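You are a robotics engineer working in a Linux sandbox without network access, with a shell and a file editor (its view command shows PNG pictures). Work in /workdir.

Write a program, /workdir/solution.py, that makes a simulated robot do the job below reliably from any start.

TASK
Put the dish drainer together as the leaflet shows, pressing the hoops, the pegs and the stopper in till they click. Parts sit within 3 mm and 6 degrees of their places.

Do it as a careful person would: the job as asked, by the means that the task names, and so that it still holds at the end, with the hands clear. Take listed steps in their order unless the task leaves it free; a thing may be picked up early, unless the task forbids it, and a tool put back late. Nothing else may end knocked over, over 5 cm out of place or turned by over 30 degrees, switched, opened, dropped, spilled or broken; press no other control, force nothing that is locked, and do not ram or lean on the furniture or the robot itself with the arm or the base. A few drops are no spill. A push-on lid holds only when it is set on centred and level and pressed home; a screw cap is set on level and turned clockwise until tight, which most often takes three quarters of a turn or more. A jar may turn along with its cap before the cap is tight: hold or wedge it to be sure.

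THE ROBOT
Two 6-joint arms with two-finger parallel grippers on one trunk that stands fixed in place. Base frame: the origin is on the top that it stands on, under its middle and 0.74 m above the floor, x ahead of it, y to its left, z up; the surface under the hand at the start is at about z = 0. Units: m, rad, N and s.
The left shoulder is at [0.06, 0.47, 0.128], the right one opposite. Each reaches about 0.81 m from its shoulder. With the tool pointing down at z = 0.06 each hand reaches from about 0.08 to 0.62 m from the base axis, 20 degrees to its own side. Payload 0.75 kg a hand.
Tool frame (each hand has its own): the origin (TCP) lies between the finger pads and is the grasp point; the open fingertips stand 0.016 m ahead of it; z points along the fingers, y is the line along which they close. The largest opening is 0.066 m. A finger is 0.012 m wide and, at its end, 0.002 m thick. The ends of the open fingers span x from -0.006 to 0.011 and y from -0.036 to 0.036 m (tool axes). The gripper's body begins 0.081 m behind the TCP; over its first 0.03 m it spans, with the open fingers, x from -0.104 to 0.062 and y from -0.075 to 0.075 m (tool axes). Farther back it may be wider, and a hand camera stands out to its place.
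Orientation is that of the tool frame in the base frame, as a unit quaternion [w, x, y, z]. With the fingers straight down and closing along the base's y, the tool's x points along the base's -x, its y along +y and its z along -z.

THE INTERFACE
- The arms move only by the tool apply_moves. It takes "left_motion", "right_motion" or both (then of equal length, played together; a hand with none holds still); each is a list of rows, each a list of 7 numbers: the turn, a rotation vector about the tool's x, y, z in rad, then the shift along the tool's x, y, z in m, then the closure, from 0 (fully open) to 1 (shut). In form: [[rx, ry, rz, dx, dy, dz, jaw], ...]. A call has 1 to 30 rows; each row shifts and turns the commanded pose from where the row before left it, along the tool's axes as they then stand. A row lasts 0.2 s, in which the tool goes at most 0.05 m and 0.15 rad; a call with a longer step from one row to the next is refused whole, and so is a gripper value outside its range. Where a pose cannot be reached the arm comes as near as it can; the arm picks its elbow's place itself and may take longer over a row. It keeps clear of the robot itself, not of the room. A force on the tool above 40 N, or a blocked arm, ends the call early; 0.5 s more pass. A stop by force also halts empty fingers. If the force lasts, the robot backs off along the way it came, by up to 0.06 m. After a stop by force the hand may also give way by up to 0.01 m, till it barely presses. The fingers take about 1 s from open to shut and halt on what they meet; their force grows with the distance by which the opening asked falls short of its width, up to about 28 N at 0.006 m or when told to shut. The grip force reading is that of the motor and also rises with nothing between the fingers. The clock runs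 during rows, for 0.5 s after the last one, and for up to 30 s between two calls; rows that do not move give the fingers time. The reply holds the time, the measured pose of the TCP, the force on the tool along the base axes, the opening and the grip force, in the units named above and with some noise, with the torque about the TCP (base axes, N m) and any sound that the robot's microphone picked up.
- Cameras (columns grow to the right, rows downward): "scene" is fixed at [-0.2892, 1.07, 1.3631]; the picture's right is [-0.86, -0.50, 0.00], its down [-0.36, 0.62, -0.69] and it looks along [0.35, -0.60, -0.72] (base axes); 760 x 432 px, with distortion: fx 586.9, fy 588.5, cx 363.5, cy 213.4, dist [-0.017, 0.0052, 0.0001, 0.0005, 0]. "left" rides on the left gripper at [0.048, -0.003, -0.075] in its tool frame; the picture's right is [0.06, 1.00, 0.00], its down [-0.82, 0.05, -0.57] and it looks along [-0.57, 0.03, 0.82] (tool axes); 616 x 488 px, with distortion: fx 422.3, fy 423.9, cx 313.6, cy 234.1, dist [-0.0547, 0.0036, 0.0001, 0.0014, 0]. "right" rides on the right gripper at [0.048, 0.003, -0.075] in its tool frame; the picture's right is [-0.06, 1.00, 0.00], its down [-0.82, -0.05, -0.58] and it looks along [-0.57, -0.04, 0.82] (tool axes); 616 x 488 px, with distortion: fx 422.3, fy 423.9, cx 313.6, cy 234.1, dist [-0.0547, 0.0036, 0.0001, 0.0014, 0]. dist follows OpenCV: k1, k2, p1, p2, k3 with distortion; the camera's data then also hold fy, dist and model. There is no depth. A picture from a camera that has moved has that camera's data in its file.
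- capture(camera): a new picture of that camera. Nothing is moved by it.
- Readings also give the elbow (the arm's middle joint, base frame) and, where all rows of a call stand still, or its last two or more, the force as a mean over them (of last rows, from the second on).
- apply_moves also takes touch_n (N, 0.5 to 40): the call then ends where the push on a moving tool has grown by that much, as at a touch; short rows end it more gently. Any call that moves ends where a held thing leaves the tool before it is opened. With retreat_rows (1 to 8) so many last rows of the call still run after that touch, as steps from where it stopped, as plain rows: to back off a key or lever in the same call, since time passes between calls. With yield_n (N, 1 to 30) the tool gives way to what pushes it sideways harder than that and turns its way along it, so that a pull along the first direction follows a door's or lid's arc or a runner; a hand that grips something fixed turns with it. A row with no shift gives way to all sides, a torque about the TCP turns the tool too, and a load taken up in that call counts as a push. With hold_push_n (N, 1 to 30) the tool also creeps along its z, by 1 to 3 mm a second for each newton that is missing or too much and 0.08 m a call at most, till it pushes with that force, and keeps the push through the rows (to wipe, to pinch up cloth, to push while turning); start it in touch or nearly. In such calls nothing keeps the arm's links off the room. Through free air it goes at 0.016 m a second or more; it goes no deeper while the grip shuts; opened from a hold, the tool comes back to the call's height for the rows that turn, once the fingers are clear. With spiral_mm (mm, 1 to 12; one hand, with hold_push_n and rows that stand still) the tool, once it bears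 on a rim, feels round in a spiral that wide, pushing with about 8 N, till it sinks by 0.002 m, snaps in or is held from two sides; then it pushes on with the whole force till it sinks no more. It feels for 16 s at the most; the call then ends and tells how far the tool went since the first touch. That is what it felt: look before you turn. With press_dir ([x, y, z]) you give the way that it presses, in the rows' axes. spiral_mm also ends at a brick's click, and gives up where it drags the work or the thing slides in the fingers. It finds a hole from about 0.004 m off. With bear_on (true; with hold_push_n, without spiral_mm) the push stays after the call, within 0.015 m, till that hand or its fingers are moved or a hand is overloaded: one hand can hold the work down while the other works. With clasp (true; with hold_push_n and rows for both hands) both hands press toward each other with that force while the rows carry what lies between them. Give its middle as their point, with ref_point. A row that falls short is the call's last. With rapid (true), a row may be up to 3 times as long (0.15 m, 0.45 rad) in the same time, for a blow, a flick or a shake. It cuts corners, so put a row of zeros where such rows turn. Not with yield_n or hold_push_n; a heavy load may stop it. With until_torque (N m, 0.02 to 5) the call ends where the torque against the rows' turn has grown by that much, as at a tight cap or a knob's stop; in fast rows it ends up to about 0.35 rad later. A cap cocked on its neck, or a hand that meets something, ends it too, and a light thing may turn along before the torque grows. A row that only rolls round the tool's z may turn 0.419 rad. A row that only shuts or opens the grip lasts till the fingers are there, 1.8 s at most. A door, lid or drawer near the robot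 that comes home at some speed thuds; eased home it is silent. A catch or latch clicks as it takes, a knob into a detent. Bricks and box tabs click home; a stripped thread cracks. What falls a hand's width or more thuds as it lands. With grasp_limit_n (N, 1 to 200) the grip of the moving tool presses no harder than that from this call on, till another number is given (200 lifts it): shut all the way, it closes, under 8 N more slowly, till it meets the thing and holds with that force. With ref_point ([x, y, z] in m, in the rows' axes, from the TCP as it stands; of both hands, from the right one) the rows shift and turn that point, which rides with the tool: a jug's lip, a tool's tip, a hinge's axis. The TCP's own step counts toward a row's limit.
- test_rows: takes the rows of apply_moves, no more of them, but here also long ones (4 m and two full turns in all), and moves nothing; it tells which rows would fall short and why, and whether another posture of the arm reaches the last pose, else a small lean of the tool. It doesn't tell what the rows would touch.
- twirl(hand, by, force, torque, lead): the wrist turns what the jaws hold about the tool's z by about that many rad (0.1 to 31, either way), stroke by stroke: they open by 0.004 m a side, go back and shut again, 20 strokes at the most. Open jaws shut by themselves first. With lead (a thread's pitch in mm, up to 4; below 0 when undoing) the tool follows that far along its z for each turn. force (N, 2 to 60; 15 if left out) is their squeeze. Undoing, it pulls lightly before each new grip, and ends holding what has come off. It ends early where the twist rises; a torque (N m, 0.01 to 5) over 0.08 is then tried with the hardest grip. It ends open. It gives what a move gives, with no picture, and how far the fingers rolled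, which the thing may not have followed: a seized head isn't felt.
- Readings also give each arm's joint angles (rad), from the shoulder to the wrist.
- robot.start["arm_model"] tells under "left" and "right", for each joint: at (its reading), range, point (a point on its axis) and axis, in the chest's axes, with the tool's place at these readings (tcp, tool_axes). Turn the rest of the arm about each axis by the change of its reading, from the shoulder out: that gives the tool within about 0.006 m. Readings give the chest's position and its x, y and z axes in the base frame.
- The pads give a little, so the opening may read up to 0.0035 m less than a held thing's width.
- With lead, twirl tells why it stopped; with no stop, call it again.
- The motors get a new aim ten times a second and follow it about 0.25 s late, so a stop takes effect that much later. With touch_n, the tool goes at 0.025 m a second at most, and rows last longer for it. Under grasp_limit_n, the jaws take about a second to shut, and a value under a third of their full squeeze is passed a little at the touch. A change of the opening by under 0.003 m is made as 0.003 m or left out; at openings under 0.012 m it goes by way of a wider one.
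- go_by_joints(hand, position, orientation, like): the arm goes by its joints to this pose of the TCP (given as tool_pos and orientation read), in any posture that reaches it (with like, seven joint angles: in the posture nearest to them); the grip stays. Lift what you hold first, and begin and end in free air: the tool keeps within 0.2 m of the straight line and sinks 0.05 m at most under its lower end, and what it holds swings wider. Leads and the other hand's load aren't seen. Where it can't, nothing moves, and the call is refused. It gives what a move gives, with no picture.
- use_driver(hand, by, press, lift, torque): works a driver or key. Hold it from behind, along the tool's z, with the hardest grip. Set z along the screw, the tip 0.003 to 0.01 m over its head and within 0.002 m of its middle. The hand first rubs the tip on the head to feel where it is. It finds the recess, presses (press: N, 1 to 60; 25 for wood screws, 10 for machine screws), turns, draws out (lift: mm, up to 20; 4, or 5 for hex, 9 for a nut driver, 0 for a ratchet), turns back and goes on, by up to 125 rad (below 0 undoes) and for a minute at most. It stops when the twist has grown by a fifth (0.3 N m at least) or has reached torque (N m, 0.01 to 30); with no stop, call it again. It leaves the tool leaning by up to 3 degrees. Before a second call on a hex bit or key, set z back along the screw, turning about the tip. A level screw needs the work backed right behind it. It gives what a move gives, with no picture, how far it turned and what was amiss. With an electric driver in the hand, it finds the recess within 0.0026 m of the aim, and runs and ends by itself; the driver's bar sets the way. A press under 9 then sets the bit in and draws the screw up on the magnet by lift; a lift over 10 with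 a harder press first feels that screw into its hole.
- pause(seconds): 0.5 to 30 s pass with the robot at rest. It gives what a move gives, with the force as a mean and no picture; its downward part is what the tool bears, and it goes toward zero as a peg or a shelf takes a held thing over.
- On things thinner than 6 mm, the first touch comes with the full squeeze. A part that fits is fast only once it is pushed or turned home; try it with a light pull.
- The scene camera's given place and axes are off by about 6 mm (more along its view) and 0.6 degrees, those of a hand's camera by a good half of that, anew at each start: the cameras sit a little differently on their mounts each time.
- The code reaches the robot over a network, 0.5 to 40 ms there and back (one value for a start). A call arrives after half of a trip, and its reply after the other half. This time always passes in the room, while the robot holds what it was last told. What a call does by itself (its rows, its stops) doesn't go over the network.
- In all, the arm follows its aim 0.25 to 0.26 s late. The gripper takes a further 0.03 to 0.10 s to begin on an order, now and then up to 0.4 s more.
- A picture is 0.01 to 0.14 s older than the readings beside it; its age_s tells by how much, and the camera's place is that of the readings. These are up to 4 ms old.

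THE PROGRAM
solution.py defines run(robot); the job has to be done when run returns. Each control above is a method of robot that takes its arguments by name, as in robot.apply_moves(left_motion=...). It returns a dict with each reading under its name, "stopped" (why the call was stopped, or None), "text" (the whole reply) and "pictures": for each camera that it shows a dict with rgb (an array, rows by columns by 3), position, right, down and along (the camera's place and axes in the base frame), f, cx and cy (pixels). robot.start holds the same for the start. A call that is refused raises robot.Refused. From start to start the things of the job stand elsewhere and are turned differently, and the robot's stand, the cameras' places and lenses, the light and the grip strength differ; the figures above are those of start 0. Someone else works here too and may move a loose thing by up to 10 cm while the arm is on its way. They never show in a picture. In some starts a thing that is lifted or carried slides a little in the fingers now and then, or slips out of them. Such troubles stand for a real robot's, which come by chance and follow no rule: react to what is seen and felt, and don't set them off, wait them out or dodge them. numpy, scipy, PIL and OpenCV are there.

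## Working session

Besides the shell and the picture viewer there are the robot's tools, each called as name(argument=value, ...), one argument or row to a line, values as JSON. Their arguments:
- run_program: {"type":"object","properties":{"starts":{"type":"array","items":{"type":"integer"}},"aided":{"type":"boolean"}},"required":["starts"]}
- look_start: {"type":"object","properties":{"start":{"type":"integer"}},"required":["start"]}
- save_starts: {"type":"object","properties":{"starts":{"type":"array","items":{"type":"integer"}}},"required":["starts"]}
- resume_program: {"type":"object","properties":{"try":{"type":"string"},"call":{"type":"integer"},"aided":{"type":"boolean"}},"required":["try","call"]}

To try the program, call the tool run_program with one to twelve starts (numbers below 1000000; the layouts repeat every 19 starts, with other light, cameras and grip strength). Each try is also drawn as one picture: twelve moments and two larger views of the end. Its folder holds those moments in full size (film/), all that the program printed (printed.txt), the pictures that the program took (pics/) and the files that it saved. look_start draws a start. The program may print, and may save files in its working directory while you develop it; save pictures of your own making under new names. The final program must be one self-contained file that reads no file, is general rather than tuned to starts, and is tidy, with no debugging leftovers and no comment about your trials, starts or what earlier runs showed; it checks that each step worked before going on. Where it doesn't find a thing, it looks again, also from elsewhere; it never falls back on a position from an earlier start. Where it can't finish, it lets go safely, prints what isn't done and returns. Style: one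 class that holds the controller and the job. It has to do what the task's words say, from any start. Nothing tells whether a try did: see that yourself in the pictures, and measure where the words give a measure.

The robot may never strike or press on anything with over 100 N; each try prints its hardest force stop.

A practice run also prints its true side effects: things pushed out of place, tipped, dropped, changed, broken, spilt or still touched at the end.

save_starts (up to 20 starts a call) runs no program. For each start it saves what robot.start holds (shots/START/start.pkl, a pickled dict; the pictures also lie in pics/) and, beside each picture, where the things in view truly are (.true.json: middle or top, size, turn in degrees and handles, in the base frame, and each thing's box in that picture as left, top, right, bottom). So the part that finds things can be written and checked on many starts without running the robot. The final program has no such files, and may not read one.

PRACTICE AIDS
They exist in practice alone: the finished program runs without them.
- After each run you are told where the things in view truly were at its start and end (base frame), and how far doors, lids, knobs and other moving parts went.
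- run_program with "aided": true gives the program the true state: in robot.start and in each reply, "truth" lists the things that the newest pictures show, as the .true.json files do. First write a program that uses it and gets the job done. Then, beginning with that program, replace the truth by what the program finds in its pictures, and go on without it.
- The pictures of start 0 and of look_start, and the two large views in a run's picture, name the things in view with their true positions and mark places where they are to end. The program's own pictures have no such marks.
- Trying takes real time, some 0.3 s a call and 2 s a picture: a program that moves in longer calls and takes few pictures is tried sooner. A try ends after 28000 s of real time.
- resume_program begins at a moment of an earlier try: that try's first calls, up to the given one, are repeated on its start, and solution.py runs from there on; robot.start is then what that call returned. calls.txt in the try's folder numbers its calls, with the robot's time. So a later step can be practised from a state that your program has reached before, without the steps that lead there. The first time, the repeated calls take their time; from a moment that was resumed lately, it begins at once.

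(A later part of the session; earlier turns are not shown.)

```bash
cd /workdir; cat src/d_vision.py
```

```text
# ------------------------------------------------------------------ pictures

FINGER_HULLS = [mm(-3, 0, 17, 8, 0, 17, -3, 2.5, 17, 8, 2.5, 17,
                   -24, 7, -45, 18, 5, -33, -24, 28, -45, 18, 24, -33),
                mm(18, 5, -31, 18, 29, -31, 25, 5, -41, 25, 30, -41, -24, 7, -45, -24, 28, -45,
                   -18, 7, -62, -18, 30, -62, 21, 7, -62, 21, 30, -62)]
BINS = 16


def camera_pose(picture):
    U, _, V = np.linalg.svd(np.c_[picture["right"], picture["down"], picture["along"]])
    return pose(U @ V, picture["position"])


def make_view(picture, cam):
    """A picture prepared for measuring, with the camera's pose `cam`."""
    rgb = np.asarray(picture["rgb"])
    smooth = cv2.GaussianBlur(rgb.astype(np.float32), (0, 0), 0.7)
    return Record(rgb=rgb, smooth=smooth, cam=cam,
                  focal=(float(picture["f"]), float(picture.get("fy", picture["f"]))),
                  centre=(float(picture["cx"]), float(picture["cy"])),
                  dist=[float(k) for k in picture.get("dist", np.zeros(5))],
                  size=rgb.shape[1::-1], free=np.ones(rgb.shape[:2], bool))


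def moved_view(view, cam):
    return Record(**{**vars(view), "cam": cam})


def pixels(view, x, y, z):
    """Pixels of points in the camera's frame; those behind it fall far outside the picture."""
    k1, k2, p1, p2, k3 = view.dist
    x, y = x / np.maximum(z, 1e-3), y / np.maximum(z, 1e-3)
    r2 = np.minimum(x * x + y * y, 2.0)
    g = 1 + r2 * (k1 + r2 * (k2 + r2 * k3))
    cross = 2 * np.clip(x * y, -1, 1)
    u = (x * g + p1 * cross + p2 * (r2 + 2 * np.minimum(x * x, 2))) * view.focal[0] + view.centre[0]
    v = (y * g + p2 * cross + p1 * (r2 + 2 * np.minimum(y * y, 2))) * view.focal[1] + view.centre[1]
    return np.stack([np.where(z > 5e-3, u, -1e4), v], -1)


def project(view, P):
    return pixels(view, *np.moveaxis((P - view.cam[:3, 3]) @ view.cam[:3, :3], -1, 0))


def in_picture(view, uv, margin=3):
    """Which pixels lie in the picture and are not covered."""
    u, v = uv[..., 0], uv[..., 1]
    inside = (np.minimum(u, v) > margin) & (u < view.size[0] - 1 - margin) & (v < view.size[1] - 1 - margin)
    return inside & view.free[(v * inside + 0.5).astype(int), (u * inside + 0.5).astype(int)]


def covered(view, hulls, margin):
    """The view without the pixels that these convex bodies, given by their corners, cover."""
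    mask = np.zeros(view.free.shape, np.uint8)
    for corners in hulls:
        uv = project(view, corners)
        uv = np.clip(uv[uv[:, 0] > -9e3], -4e3, 4e3)
        if len(uv):
            cv2.fillConvexPoly(mask, cv2.convexHull(uv.round().astype(np.int32)), 1)
    return Record(**{**vars(view), "free": view.free & (cv2.dilate(mask, disc(margin)) == 0)})


def finger_hulls(tool, opening):
    return [at(tool, (piece.reshape(-1, 3) + EY * opening / 2) * (1, side, 1))
            for piece, side in itertools.product(FINGER_HULLS, (1, -1))]


def solid_hulls(solids):
    return at(solids.poses, solids.half[:, None] * list(itertools.product((1, -1), repeat=3)))


def disc(radius):
    return cv2.getStructuringElement(cv2.MORPH_ELLIPSE, (2 * radius + 1,) * 2)


def edge_pixels(view, form, k, M, P, out):
    """Pixels of the edge points and the picture's normals there, toward the brighter side."""
    R, P = M[..., :3, :3].swapaxes(-1, -2), at(M, P)
    uv = project(view, P)
    normal = unit(project(view, P + 1e-4 * form.edges[k, 3:6] @ R) - uv)[..., ::-1] * (1, -1)
    side = np.sum((project(view, P + 1e-4 * out @ R) - uv) * normal, -1) * form.edges[k, 12]
    return P, uv, normal * np.where(side > 0, -1, 1)[..., None]


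def samples(view, form, M, around=None):
    """The numbers of the edge points of a shape at pose M that the view can see."""
    k, P, _ = visible_edges(form, at(inv(M), view.cam[:3, 3]),
                            lambda P: in_picture(view, project(view, at(M, P))))
    if around is not None:
        eye, P = view.cam[:3, 3], at(M, P)
        k = k[~hidden(around, eye, P, 0.5 * MM) & ~behind_balls(around.balls, eye, P)]
    return k


def expect(view, form, k, M):
    """Pixels and normals of some edge points, and how they move as the shape is nudged."""
    P, out, _ = edges_from(form, at(inv(M), view.cam[:3, 3]))
    P, uv, normal = edge_pixels(view, form, k, M, P[k], out[k])
    pull = np.sum((project(view, P + 1e-5 * np.eye(3)[:, None]) - uv) * normal, 2).T / 1e-5
    return uv, normal, np.c_[pull, np.cross(P - M[:3, 3], pull)]


def measure(view, form, k, M, reach):
    """How far, in pixels, the picture's edges lie from the shape's, and how strong they are."""
    uv, normal, J = expect(view, form, k, M)
    s = np.arange(-reach - 1.5, reach + 1.6, 0.5)
    grid = (uv[:, None, None] + s[:, None] * normal[:, None, None]
            + np.array([-1, 0, 1])[:, None, None] * (normal[:, ::-1] * (1, -1))[:, None, None])
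    colours = cv2.remap(view.smooth, grid.reshape(-1, len(s), 2).astype(np.float32), None,
                        cv2.INTER_CUBIC, borderMode=cv2.BORDER_REPLICATE)
    profile = colours.reshape(len(k), 3, len(s), 3).mean(1)
    change = profile[:, 2:] - profile[:, :-2]
    tint = form.edges[k, 13].astype(int)
    slope = np.where(tint[:, None] == WHITE, length(change @ TINTS[[WHITE, GREY]].T),
                     np.einsum("nsc,nc->ns", change, TINTS[tint]))
    before, top, after, s = slope[:, :-2], slope[:, 1:-1], slope[:, 2:], s[2:-2]
    merit = np.minimum(top, 12 + 0.15 * top) * np.exp(-(s / reach) ** 2)
    merit *= (top >= before) & (top > after) & (top > 1.5)
    best = np.arange(len(k)), merit.argmax(1)
    bend = np.minimum(before[best] - 2 * top[best] + after[best], -1e-6)
    found = (merit[best] > 0) & in_picture(view, uv, 1)
    offset = np.where(found, s[best[1]] + 0.25 * (before[best] - after[best]) / bend, 0)
    return offset, top[best] * found, J * found[:, None]


def fit(views, form, start, prior, around=None, reaches=(8, 5, 3, 2, 2)):
    """Fits a shape's pose to the edges in the views, held toward `start` by the prior. Tells
    how many edge points should show, and how many of them and what share were hit."""
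    M = start
    for step, reach in enumerate(reaches):
        if step % 2 == 0:
            seen = [(view, samples(view, form, M, around)) for view in views]
        found = [measure(view, form, k, M, reach) for view, k in seen if len(k)]
        if not found:
            return Record(pose=start, shown=0, hits=0, share=0.0, merit=0.0)
        offset, strength, J = (np.concatenate(column) for column in zip(*found))
        trust, d = np.minimum(strength / 10, 1) ** 2, np.zeros(6)
        for scale in (0.7, 0.4, 0.25, 0.25):
            weight = trust / (1 + ((offset - J @ d) / (scale * reach)) ** 2) ** 2
            info = J.T @ (J * weight[:, None])
            d = np.linalg.solve(info + prior, J.T @ (weight * offset) + prior @ gap(start, M))
        M = nudge(M, d)
    good = (strength > 2.5) & (np.abs(offset - J @ d) < 1)
    return Record(pose=M, shown=len(good), hits=int(good.sum()), share=good.mean(),
                  merit=good.sum() * good.mean() ** 2)


def edge_maps(view, tint, blur):
    """How much each pixel's surroundings look like an edge of each direction, from 0 to 255."""
    image = cv2.GaussianBlur(view.smooth, (0, 0), 0.9)
    slopes = np.array([[cv2.Sobel(image @ TINTS[mix], cv2.CV_32F, *order) / 8
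                        for order in ((1, 0), (0, 1))]
                       for mix in ((WHITE, GREY) if tint == WHITE else (tint,))])
    sizes = np.hypot(slopes[:, 0], slopes[:, 1]) + 1e-3
    gx, gy = np.where(sizes[0] > sizes[-1], slopes[0], slopes[-1]) / sizes.max(0)
    weight = 255 / (1 + ((3.5 if tint <= WOOD else 7) / sizes.max(0)) ** 2) * view.free
    maps = []
    for a in np.arange(BINS // 2 if tint == WHITE else BINS) * 2 * np.pi / BINS:
        along = gx * np.float32(np.cos(a)) + gy * np.float32(np.sin(a))
        along = along * (along if tint == WHITE else np.maximum(along, 0))
        spread = cv2.dilate((along * along * along * weight).astype(np.uint8), disc(blur // 2))
        maps.append(cv2.GaussianBlur(spread, (0, 0), 0.5 * blur))
    return np.array(maps * (BINS // len(maps)))


def likeness(views, form, blur, most):
    """A function that tells for many poses how well the views bear out `most` of a shape's
    edge points there, from 0 to 1."""
    E = form.edges[np.unique(np.linspace(0, len(form.edges) - 1, most).astype(int))].astype(np.float32)
    P, along, face, other_face, inside, radius = *np.split(E[:, :12].T, 4), E[:, 12], E[:, 14]
    side = np.cross(along, face + other_face, axis=0)
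    tints, layer = np.unique(E[:, 13].astype(int), return_inverse=True)
    maps = [np.array([edge_maps(view, tint, blur) for tint in tints]) for view in views]

    def tally(view, edges, poses):
        C = (inv(view.cam) @ poses).astype(np.float32)
        eye = inv(C)[:, :3, 3].astype(np.float32)
        facing, other, sense = (eye @ v - np.sum(P * v, 0) for v in (face, other_face, side))
        spots, tangents = C[:, :3, :3] @ P + C[:, :3, 3:], C[:, :3, :3] @ along
        out = np.cross(spots, tangents, axis=1)
        out *= (np.where((sense > 0) & (radius == 0), -1, 1).astype(np.float32)
                / np.sqrt(np.sum(out * out, 1) + 1e-12))[:, None]
        uv = pixels(view, *np.moveaxis(spots + radius * out, 1, 0))
        counts = in_picture(view, uv) & (facing * other <= 0) & ((sense <= 0) | (radius == 0))
        u, v = np.moveaxis((uv * counts[..., None] + 0.5).astype(int), -1, 0)
        bins = np.arctan2(-inside * out[:, 1], -inside * out[:, 0]) * (BINS / (2 * np.pi))
        values = edges[layer, np.rint(bins).astype(int) % BINS, v, u]
        return np.array([np.sum(values * counts, 1) / 255, counts.sum(1)])

    def score(poses):
        total, count = np.hstack([sum(tally(*pair, block) for pair in zip(views, maps))
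                                  for block in np.array_split(poses, len(poses) * most // 40000 + 1)])
        return total / (count + 0.15 * len(E) * len(views))
    return score


def best_poses(scores, poses, n, apart=0.012, angle=15 * DEG):
    """The n best of the poses that differ from each other."""
    poses, chosen = poses[np.argsort(-scores)[:60 * n]], []
    while len(poses) and len(chosen) < n:
        chosen.append(poses[0])
        alike = np.sum(poses[:, :3, :3] * poses[0, :3, :3], (1, 2)) > 1 + 2 * np.cos(angle)
        poses = poses[~alike | (length(poses[:, :3, 3] - poses[0, :3, 3]) > apart)]
    return np.array(chosen)


def best_fit(views, form, poses, blur, prior, around):
    reaches = (1.5 * blur + 1, 1.5 * blur + 1, blur + 2, blur + 1, 4, 3, 2, 2)
    return max((fit(views, form, M, prior, around, reaches) for M in poses),
               key=lambda found: found.merit)


def search(views, form, turns, places, blur, prior, around=None, tries=5, most=100):
    """The best fit of a shape that starts from one of these rotations and places."""
    poses = pose(turns[:, None], places).reshape(-1, 4, 4)
    scores = likeness(views, form, blur, most)(poses)
    return best_fit(views, form, best_poses(scores, poses, tries), blur, prior, around)


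def hunt(views, kind, poses, around, random):
    """The best fit of a part that is reached from any of these rough poses, as they are moved
    at random toward better likeness in ever sharper pictures."""
    for blur, most, keep in ((9, 40, 400), (5, 80, 80), (3, 160, 24)):
        score = likeness(views, kind.form, blur, most)
        if blur < 9:
            poses = np.concatenate([poses, poses @ pose(about(0, np.pi))])
        poses = best_poses(score(poses), poses, keep, 1.5 * blur * MM, 2.5 * blur * DEG)
        spread = 0.7 * blur * MM * np.repeat((1, 1.6 / kind.size), 3)
        for share in (1, 1, 0.7, 0.7, 0.5, 0.5, 0.3):
            steps = random.normal(size=(16, len(poses), 6)) * spread * share
            steps[0] = 0
            moved = nudge(np.tile(poses, (16, 1, 1)), steps.reshape(-1, 6))
            poses = moved.reshape(16, -1, 4, 4)[score(moved).reshape(16, -1).argmax(0), range(len(poses))]
    poses = best_poses(score(poses), poses, 8, 3 * MM, 8 * DEG)
    return best_fit(views, kind.form, poses, 3, stiffness(5 * MM, 15 * DEG), around)


def coloured(views, tint, places):
    """For each place, the share of the views that show it in this colour."""
    yes, seen = np.zeros((2, len(places)))
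    for view in views:
        uv = project(view, places)
        inside = in_picture(view, uv)
        colours = np.log(view.smooth[tuple(uv[inside].round().astype(int).T[::-1])] + 8)
        (r, g, b), shade = colours.T, colours - np.log(np.percentile(view.rgb[::8, ::8], 85, (0, 1)) + 8)
        yes[inside] += {RED: (r - g > 0.75) & (g - b < 0.5), TEAL: g - r > 0.25,
                        ORANGE: (r - g > 0.38) & (g - b > 0.5) & (r > 5),
                        WHITE: (shade.min(1) > -0.85) & (np.ptp(shade, axis=1) < 0.3)}[tint]
        seen[inside] += 1
    return yes / (seen + 0.5)


def resting(kind, spots, solids, random):
    """Poses in which a part might come to rest over these spots. It is let down on the solids,
    upright or turned at random, and unless upright it is tipped the way that it sinks."""
    corner, cell = spots[:, :2].min(0) - 0.1, 4 * MM
    heights = np.zeros((np.ptp(spots[:, :2], axis=0) // cell + 0.21 // cell).astype(int), np.float32)
    for hull in sorted(solid_hulls(solids), key=lambda hull: hull[:, 2].max()):
        if 0 < hull[:, 2].max() < 0.14:
            cells = np.rint((hull[:, :2] - corner) / cell).astype(np.int32)[:, ::-1]
            cv2.fillConvexPoly(heights, cv2.convexHull(cells), float(hull[:, 2].max()))

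    def height(R, spots):
        P = R @ kind.skin[:, :3].T
        cells = np.rint((P[:, :2] + (spots[:, :2] - corner)[..., None]) / cell).astype(int)
        return np.max(heights[cells[:, 0], cells[:, 1]] + kind.skin[:, 3] - P[:, 2], 1)

    poses = []
    for n, block in enumerate(np.array_split(spots, len(spots) // 2000 + 4)):
        standing = n % 4 == 0
        R = rot(random.normal(0, 0.08 if standing else 2, block.shape))
        R = R @ about(2, random.uniform(0, 2 * np.pi, len(block)))
        low = height(R, block)
        for step in () if standing else np.geomspace(0.5, 0.04, 14):
            tipped = rot(random.normal(0, step, block.shape) * (1, 1, 0)) @ R
            lower = height(tipped, block)
            better = lower < low
            R[better], low[better] = tipped[better], lower[better]
        poses.append(pose(R, np.c_[block[:, :2], low]))
    return np.concatenate(poses)


def rough_poses(views, kind, middle, reach, solids, random, n):
    """Where to begin the hunt for a part: a white one wherever it could rest, another
    wherever the views show its colour."""
    if kind.tint == WHITE:
        return resting(kind, middle + random.uniform(-reach, reach, (n, 3)), solids, random)
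    places = grid(np.r_[middle[:2], 0.07], (reach, reach, 0.066), 0.004)
    votes = coloured(views, kind.tint, places) ** 8 + 1e-30
    places = places[random.choice(len(places), n, p=votes / votes.sum())]
    own = kind.patch[random.integers(len(kind.patch), size=(2, n))].mean(0)
    poses = pose(rot(random.normal(0, 2, (n, 3))), places) @ shift(-own)
    return poses[(poses[:, 2] @ np.c_[kind.skin[:, :3], np.ones(len(kind.skin))].T).min(1) > -8 * MM]


def believable(views, kind, found, around, hits, share):
    """Whether a fit has enough edges, is not sunk in other things and, unless the part is
    hollow, has its colour."""
    sunk = solid_gaps(around, placed(found.pose, kind.balls)) < -4 * MM
    body = at(found.pose, (kind.patch + kind.patch.mean(0)) / 2)
    return (found.hits > hits and found.share > share and sunk.mean() < 0.4
            and (kind is HOLDER or coloured(views, kind.tint, body).mean() > 0.55))
```

```bash
cd /workdir; cat src/f_job.py
```

```text
# ------------------------------------------------------------------ the job

HOME = {"left": np.array([-0.7, -0.45, 1.75, 0, 1.84, 0]),
        "right": np.array([0.7, -0.45, 1.75, 0, 1.84, 0])}
# How far off the joints' zeros, the camera's mount and the shoulder's place may be.
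ERROR_SPREAD = np.r_[np.array([0.6, 0.6, 0.8, 2.5, 2.5, 2.5]) * DEG,
                     mm(3.5, 3.5, 3.5), np.full(3, 0.35 * DEG), mm(4, 4, 2), np.full(3, 0.3 * DEG)]
FLAT = stiffness(mm(20, 20, 1.5), np.array([0.3, 0.3, 6]) * DEG)
LAG_LEEWAY = np.array([0.01, 0.03, 0.02, 0.015, 0.015, 0.012])
HOVER, LIFT = 0.016, 0.04
TOUCH = 9.0
UNITS = np.repeat((1 / MM, 1 / DEG), 3)
MIDDLES = {"base": mm(320, 30, 0), "tray": mm(360, -320, 0), "rack": mm(360, 360, 0)}
CORNERS = [mm(x, y, 0) for x in (180, 500) for y in (-450, -200, 30, 250, 480)]


class Setback(Exception):
    """A step did not work out and may be tried again, after a new look round `place`, if any."""

    def __init__(self, reason, place=None):
        super().__init__(reason)
        self.place = place


class DeadEnd(Setback):
    """Trying again will not help while things stand as they do."""


class Job:
    """Controls the two arms and puts the drainer together."""

    def __init__(self, robot):
        self.robot = robot
        self.random = np.random.default_rng(1)
        self.arms = self.left, self.right = [self.new_arm(hand) for hand in HANDS]
        self.left.other, self.right.other = self.right, self.left
        self.fixtures = {"robot": (STAND, np.eye(4)), "unseen": (UNSEEN, np.eye(4))}
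        self.parts, self.seats, self.not_found = [], leaflet_seats(), set()
        self.pressed = None
        self.take_readings(robot.start)

    @property
    def base(self):
        return self.fixtures["base"][1]

    def new_arm(self, hand):
        picture = self.robot.start["pictures"][hand]
        mount = inv(read_tool(self.robot.start, hand)) @ camera_pose(picture)
        return Record(hand=hand, offsets=np.zeros(6), lag=np.zeros((2, 6)), way=np.zeros(6),
                      aim=None, closure=0.0, stopped=False,
                      given_root=SHOULDER[hand], root=SHOULDER[hand],
                      given_mount=mount, mount=mount, view=make_view(picture, mount), held=None)

    # -------------------------------------------------------------- moving

    def take_readings(self, reply):
        self.reply = reply
        for arm in self.arms:
            arm.q = solve_joints(arm.given_root, read_tool(reply, arm.hand)) + arm.offsets
            arm.tool = tool_at(arm.root, arm.q)
            arm.opening = max(reply[arm.hand + "_opening"], 0.0)
            if arm.held:
                arm.held.pose = arm.tool @ arm.held.in_hand

    def call(self, control, **arguments):
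        """Works a control. A click tells that the part which is being pressed has gone home."""
        try:
            reply = getattr(self.robot, control)(**arguments)
        except self.robot.Refused as refusal:
            raise Setback(f"{control} was refused: {refusal}") from refusal
        if self.pressed and "snap" in str(reply.get("heard")):
            self.pressed.home = True
        return reply

    def lags(self, arm, q):
        return rest_lags(arm.root, q) + arm.lag

    def slack_aim(self, arm):
        """The command under which the arm stays where it is without pushing."""
        return arm.q - arm.offsets - self.lags(arm, arm.q).mean(0)

    def regain_aim(self, arm):
        """Gives the arm an absolute command, so that it is known where the next rows start."""
        aim = self.slack_aim(arm)
        M = tool_at(arm.given_root, aim)
        self.take_readings(self.call(
            "go_by_joints", hand=arm.hand, position=M[:3, 3].tolist(),
            orientation=np.roll(Rotation.from_matrix(M[:3, :3]).as_quat(), 1).tolist(),
            like=self.reply[arm.hand + "_joint angles"]))
        arm.aim = aim

    def send(self, arm, aims):
        """Commands a run of joint angles, one row each."""
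        aims = np.vstack([arm.aim, aims])
        jumps = gap(tool_at(arm.root, aims[1:]), tool_at(arm.root, aims[:-1]))
        splits = np.maximum(length(jumps[:, :3]) / 0.046, length(jumps[:, 3:]) / 0.14) // 1 + 1
        aims = np.vstack([aims[0]] + [np.linspace(a, b, int(n) + 1)[1:]
                                      for a, b, n in zip(aims, aims[1:], splits)])
        poses = tool_at(arm.given_root, aims)
        steps = inv(poses[:-1]) @ poses[1:]
        rows = np.c_[rotvec(steps[:, :3, :3]), steps[:, :3, 3], np.full(len(steps), arm.closure)]
        for first in range(0, len(rows), 30):
            self.take_readings(self.call(
                "apply_moves", **{arm.hand + "_motion": rows[first:first + 30].tolist()}))
            arm.aim = aims[min(first + 30, len(rows))]
            if self.reply["stopped"]:
                arm.aim, arm.stopped = arm.q - arm.offsets, True
                raise Setback(f"the {arm.hand} arm was stopped: {self.reply['stopped']}", arm.tool[:3, 3])

    def follow(self, arm, path, learning=0.4):
        """Leads the joints through these true angles, making up for their friction."""
        lag, anchor, way, aims = arm.q - arm.offsets - arm.aim, arm.q, np.zeros(6), []
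        for q, (risen, fallen) in zip(path, self.lags(arm, np.array(path))):
            moved = np.abs(q - anchor) > 0.4e-3
            way, anchor = np.where(moved, np.sign(q - anchor), way), np.where(moved, q, anchor)
            lag = np.select([way > 0, way < 0], [risen, fallen], lag.clip(risen - 0.006, fallen + 0.006))
            aims.append(q - arm.offsets - lag)
        shared = 0.5 * (np.abs(path[-1] - arm.q) > 0.02)
        self.send(arm, aims + aims[-1:])
        miss = np.clip(arm.q - path[-1], -0.012, 0.012)
        arm.lag += learning * miss * np.maximum([way > 0, way < 0], shared)
        arm.lag = arm.lag.clip(-LAG_LEEWAY, LAG_LEEWAY)
        arm.way = np.where(way != 0, way, arm.way)

    def line(self, arm, M, pace, all_the_way=True, learning=0.4):
        """Moves the tool straight to a pose, `pace` at a row, or else as far as it can reach."""
        d = gap(M, arm.tool)
        n = int(max(length(d[:3]), 0.15 * length(d[3:])) / pace) + 1
        path = solve_joints(arm.root, nudge(arm.tool, np.outer(np.arange(1, n + 1) / n, d)))
        within = np.minimum.accumulate(joint_room(path)) > -0.07
        if all_the_way and not within.all():
            raise Setback(f"the {arm.hand} arm cannot reach along its way")
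        if within.any():
            self.follow(arm, path[within], learning)

    def lift(self, arm, height):
        self.line(arm, shift(height * EZ) @ arm.tool, 0.006, all_the_way=False)

    def trim(self, arm, M, points, weights, tries):
        """Trims the joints until the points, which ride on the tool, are where pose M has them:
        until `weights` times their errors are under one. Tells whether they got there."""
        for left in range(tries, -1, -1):
            spots = at(arm.tool, points)
            errors, turn = (at(M, points) - spots) @ weights.T, gap(M, arm.tool)[3:] / (1.1 * DEG)
            self.note("trim", left, errors.ravel(), turn)
            if max(*length(errors[:, :2]), *np.abs(errors[:, 2]), length(turn)) < 1:
                return True
            if left:
                J, share = [jacobian(arm.root, arm.q, spot) for spot in spots], len(spots) ** -0.5
                step = surest_step(np.vstack([share * weights @ each[:3] for each in J] + [J[0][3:] / (1.1 * DEG)]),
                                   np.r_[share * errors.ravel(), turn], arm.way)
                self.note("step", step * 1e3)
                self.follow(arm, [arm.q + 0.6 * step, arm.q + step], 0.5)
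        return False

    def relax(self, arm):
        self.send(arm, np.linspace(arm.aim, self.slack_aim(arm), 4)[1:])

    def set_jaws(self, arm, width):
        closure = float(np.clip(1 - width / OPEN, 0, 1))
        if closure != arm.closure:
            arm.closure = closure
            self.send(arm, [arm.aim])

    def open_up(self, arm):
        """Opens the fingers, so that they hide less from the camera, if there is room."""
        if self.clearance(arm, arm.q[None], self.surroundings(arm), OPEN)[0] > 8 * MM:
            self.set_jaws(arm, OPEN)

    # -------------------------------------------------------------- keeping clear

    def balls_of(self, arm, q=None, opening=None):
        q = arm.q if q is None else q
        hand = hand_balls(arm.opening if opening is None else opening)
        return np.concatenate([placed(tool_at(arm.root, q), hand), link_balls(arm.root, q)], -2)

    def surroundings(self, arm=None, without=(), with_other=True):
        """All that an arm has to keep clear of, or that hides things from its camera."""
        things = [thing for name, thing in self.fixtures.items() if name not in without]
        things += [(part.kind.form, part.pose) for part in self.parts if part not in without]
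        if arm is None or not with_other:
            return gather(things)
        return gather(things, self.balls_of(arm.other))

    def clearance(self, arm, Q, around, opening=None, load=None):
        """For each posture, the gap between the arm, with the balls `load` in its hand, and
        the surroundings."""
        balls = self.balls_of(arm, Q, opening)
        body, forearm = balls[:, 2 * len(FINGER_BALLS):-14], balls[:, -10:-4]
        own = length(body[:, :, None, :3] - forearm[:, None, :, :3]) - body[:, :, None, 3]
        if load is not None:
            balls = np.concatenate([balls, placed(tool_at(arm.root, Q), load)], 1)
        gaps = solid_gaps(around, balls).min(1)
        if len(around.balls):
            gaps = np.minimum(gaps, ball_gaps(balls, around.balls).min(1))
        return np.where(own.min((1, 2)) > 0.03, gaps, -0.1)

    def load_of(self, arm):
        return placed(arm.held.in_hand, arm.held.kind.balls) if arm.held else None

    def stations(self, arm, q):
        """Postures that draw the hand up or back from q."""
        M = tool_at(arm.root, q)
        ways = [EZ * d for d in (0.03, 0.07, 0.12, 0.18)] + [-M[:3, 2] * d for d in (0.04, 0.1)]
        leaned = q + np.outer((0.15, 0.3, 0.5), (0, -1, 0.3, 0, 0.7, 0))
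        return np.vstack([solve_joints(arm.root, shift(ways) @ M), leaned])

    def route(self, arm, goal, around):
        """A way through free air to a posture, as a list of postures, or None."""
        load, ends = self.load_of(arm), np.array([arm.q, goal])
        homes = HOME[arm.hand] + np.outer((arm.q[5], goal[5]), np.eye(6)[5])
        nodes = np.vstack([self.stations(arm, arm.q), self.stations(arm, goal), homes])
        scattered = (ends[self.random.integers(2, size=150)] + (0, -0.25, 0, 0, 0, 0)
                     + self.random.normal(size=(150, 6)) * (0.3, 0.2, 0.3, 0.4, 0.4, 0.6))
        nodes = np.vstack([nodes[joint_room(nodes) > 0], scattered[joint_room(scattered) > 0][:14]])
        nodes = np.vstack([ends, nodes[self.clearance(arm, nodes, around, load=load) > 0.006]])
        room = self.clearance(arm, ends, around, load=load)
        cost = joint_distance(nodes[:, None], nodes) + 0.02
        tested = np.zeros(cost.shape, bool)
        while True:
            way = cheapest_way(cost)
            if cost[way[:-1], way[1:]].max() > 100:
                return None
            legs = [leg for leg in zip(way, way[1:]) if not tested[leg]]
            if not legs:
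                return nodes[way]
            i, j = legs[0]
            Q = np.linspace(nodes[i], nodes[j], int(cost[i, j] / 0.012) + 2)
            gaps = self.clearance(arm, Q, around, load=load)
            near = np.min(room - 1.5 * MM + 0.15 * joint_distance(Q[:, None], ends), 1)
            least = np.min(gaps, where=gaps < near, initial=1.0)
            cost[i, j] += np.interp(least, mm(3, 4, 8, 14, 24), (1000, 2, 0.6, 0.2, 0))
            cost[j, i], tested[i, j], tested[j, i] = cost[i, j], True, True

    def park(self, arm):
        if joint_distance(arm.q, HOME[arm.hand]) > 0.05:
            self.travel(arm, HOME[arm.hand], insist=False)

    def travel(self, arm, goal, insist=True):
        """Goes to a posture, slowly where it is tight; the other arm makes way if it must."""
        around = self.surroundings(arm, [arm.held])
        way = None
        if ball_gaps(self.balls_of(arm, goal), around.balls).min() > 0:
            way = self.route(arm, goal, around)
        if way is None:
            if not insist:
                raise Setback(f"there is no free way for the {arm.hand} arm")
            self.park(arm.other)
            return self.travel(arm, goal, insist=False)
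        Q = np.vstack([way[0]] + [np.linspace(a, b, int(joint_distance(a, b) / 0.006) + 2)[1:]
                                  for a, b in zip(way, way[1:])])
        gaps = minimum_filter1d(self.clearance(arm, Q, around, load=self.load_of(arm)), 9)
        steps = gap(tool_at(arm.root, Q[1:]), tool_at(arm.root, Q[:-1]))
        sweep_length = np.maximum(length(steps[:, :3]), 0.22 * length(steps[:, 3:]))
        sweep_length = np.maximum(sweep_length, 0.7 * joint_distance(Q[1:], Q[:-1]))
        clock = np.r_[0, np.cumsum(sweep_length / np.clip(0.7 * gaps[1:], 0.006, 0.028) + 1e-6)]
        ticks = np.linspace(0, clock[-1], int(clock[-1]) + 2)[1:]
        ticks = np.r_[ticks[:-1], ticks[-1] - 0.35 * ticks[0], ticks[-1] - 0.1 * ticks[0], ticks[-1]]
        self.follow(arm, np.stack([np.interp(ticks, clock, joint) for joint in Q.T], 1))

    # -------------------------------------------------------------- looking

    def look(self, arm):
        picture = self.call("capture", camera=arm.hand)["pictures"][arm.hand]
        given = camera_pose(picture)
        q = solve_joints(arm.given_root, given @ inv(arm.given_mount))
        tool = tool_at(arm.root, q + arm.offsets)
        arm.view = view = covered(make_view(picture, tool @ arm.mount), finger_hulls(tool, arm.opening), 5)
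        view.given, view.given_mount = given, inv(read_tool(self.reply, arm.hand)) @ given
        return view

    def viewpoints(self, arm, target, around, distance, slant, most, margin=0.02, n=3000):
        """Clear postures from which the camera looks at `target`, within these ranges of
        distance and of angle from straight down."""
        target = target + np.zeros((n, 3))
        draw = self.random.uniform
        back = (about(2, draw(-np.pi, np.pi, n))
                @ about(1, np.arccos(draw(*np.cos(slant[::-1]), n))))
        R = back @ DOWN @ about(2, draw(-np.pi, np.pi, n)) @ about(0, -(12 if arm.opening > 0.04 else 19) * DEG)
        cams = pose(R, target + back[:, :, 2] * draw(*distance, (n, 1)))
        Q = solve_joints(arm.root, cams @ inv(arm.mount))
        Q = Q[(joint_room(Q) > 0.06) & (np.abs(Q[:, 3]) < 1.7)]
        Q = Q[np.argsort(joint_distance(Q, arm.q) + draw(0, 0.5, len(Q)))[:4 * most]]
        if not len(Q):
            return Q
        return Q[self.clearance(arm, Q, around, load=self.load_of(arm)) > margin][:most]

    # -------------------------------------------------------------- learning the arms' errors

    def calibration_misfit(self, x, sights):
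        """What joint offsets, camera mounts and a base pose x leave unexplained of the sights."""
        misfit = [x[3:] / np.tile(ERROR_SPREAD, 2)]
        for arm, errors in zip(self.arms, x[3:].reshape(2, 18)):
            own = [sight for sight in sights if sight.arm is arm]
            if own:
                given, base, spot = (np.array([vars(sight)[key] for sight in own])
                                     for key in ("given", "base", "spot"))
                q = solve_joints(arm.given_root, given @ inv(arm.given_mount)) + errors[:6]
                seen = (tool_at(nudge(arm.given_root, errors[12:]), q)
                        @ nudge(arm.given_mount, errors[6:12]) @ base)
                d = gap(seen @ shift(spot), upright(x[0], x[1], BASE_LEVEL, x[2]) @ shift(spot))
                misfit.append((d / np.repeat((0.3 * MM, 0.09 * DEG), 3)).ravel())
        return np.concatenate(misfit)

    def sight_base(self, arm, unknown=False):
        """Looks at the base and tells where it lies in the camera's frame, or gives None."""
        view = self.look(arm)
        if unknown:
            turns = about(2, np.arange(0, 360, 5) * DEG)
            places = grid(MIDDLES["base"] + BASE_LEVEL * EZ, (0.18, 0.15, 0), 0.009)
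        else:
            turns = about(2, yaw_of(self.base) + np.arange(-10, 11, 2.5) * DEG)
            places = grid(self.base[:3, 3], 0.05, 0.005)
        found = search([view], BASE, turns, places, 8, stiffness(mm(30, 30, 15), 0.06),
                       tries=8 if unknown else 4, most=200)
        if found.hits < 170 or found.share < 0.62:
            return None
        spot = BASE.edges[samples(view, BASE, found.pose), :3].mean(0)
        return Record(arm=arm, view=view, given=view.given, mount=view.given_mount, spot=spot,
                      base=inv(view.cam) @ found.pose, pose=found.pose)

    def telling_posture(self, arm, x, sights):
        """The posture whose sight of the base would tell most about the arm's errors."""
        targets = at(self.base, self.random.uniform(-1, 1, (3000, 3)) * mm(90, 50, 0))
        Q = self.viewpoints(arm, targets, self.surroundings(arm, with_other=False), (0.17, 0.34),
                            (0, 50 * DEG), 80, 0.04)
        cams = tool_at(arm.root, Q) @ arm.mount
        shown = [in_picture(arm.view, project(moved_view(arm.view, cam),
                                              at(self.base, BASE.edges[:, :3]))) for cam in cams]
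        keep = np.mean(shown, 1) > min(0.36, np.median(np.mean(shown, 1)))
        planned = [Record(arm=arm, given=tool_at(arm.given_root, q - arm.offsets) @ arm.given_mount,
                          base=inv(cam) @ self.base, spot=np.zeros(3))
                   for q, cam in zip(Q[keep], cams[keep])]
        known, new = (approx_fprime(x, self.calibration_misfit, 1e-6, group)
                      for group in (sights, planned))
        gain = [np.linalg.slogdet(known.T @ known + J.T @ J)[1]
                for J in new[36:].reshape(-1, 6, len(x))]
        return Q[keep][np.argmax(gain - 1.5 * joint_distance(Q[keep], arm.q))]

    def calibrate(self):
        """Finds the base, and from many sights of it the errors of the joints and cameras."""
        sights, x = [], np.zeros(39)
        for arm in self.arms:
            self.park(arm.other)
            lost = True
            for _ in range(18):
                if lost:
                    Q = self.viewpoints(arm, MIDDLES["base"], self.surroundings(arm), (0.36, 0.44),
                                        (0, 35 * DEG), 1, 0.04)
                    self.travel(arm, Q[0])
                else:
                    self.travel(arm, self.telling_posture(arm, x, sights))
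                sight = self.sight_base(arm, lost and not sights)
                lost = sight is None
                if lost:
                    continue
                if not sights:
                    x[:3] = *sight.pose[:2, 3], yaw_of(sight.pose)
                sight.view = None if len(sights) % 2 else sight.view
                sights.append(sight)
                own = np.array([s.mount for s in sights if s.arm is arm])
                arm.given_mount = nudge(own[0], gap(own, own[0]).mean(0))
                solution = least_squares(self.calibration_misfit, x, args=(sights,), x_scale=0.01,
                                         loss="soft_l1", f_scale=2)
                x = solution.x
                for each, errors in zip(self.arms, x[3:].reshape(2, 18)):
                    each.offsets, each.mount = errors[:6], nudge(each.given_mount, errors[6:12])
                    each.root = nudge(each.given_root, errors[12:])
                self.fixtures["base"] = BASE, upright(x[0], x[1], BASE_LEVEL, x[2])
                self.fixtures["unseen"] = unseen_beside(self.base), np.eye(4)
                self.take_readings(self.reply)
                self.note("calibrate", arm.hand, len(own), x, solution.fun)
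                if len(own) >= 9:
                    break
            if sum(sight.arm is arm for sight in sights) < 5:
                raise Setback(f"the base does not show to the {arm.hand} camera")
        return [moved_view(sight.view, self.base @ inv(sight.base)) for sight in sights if sight.view]
```

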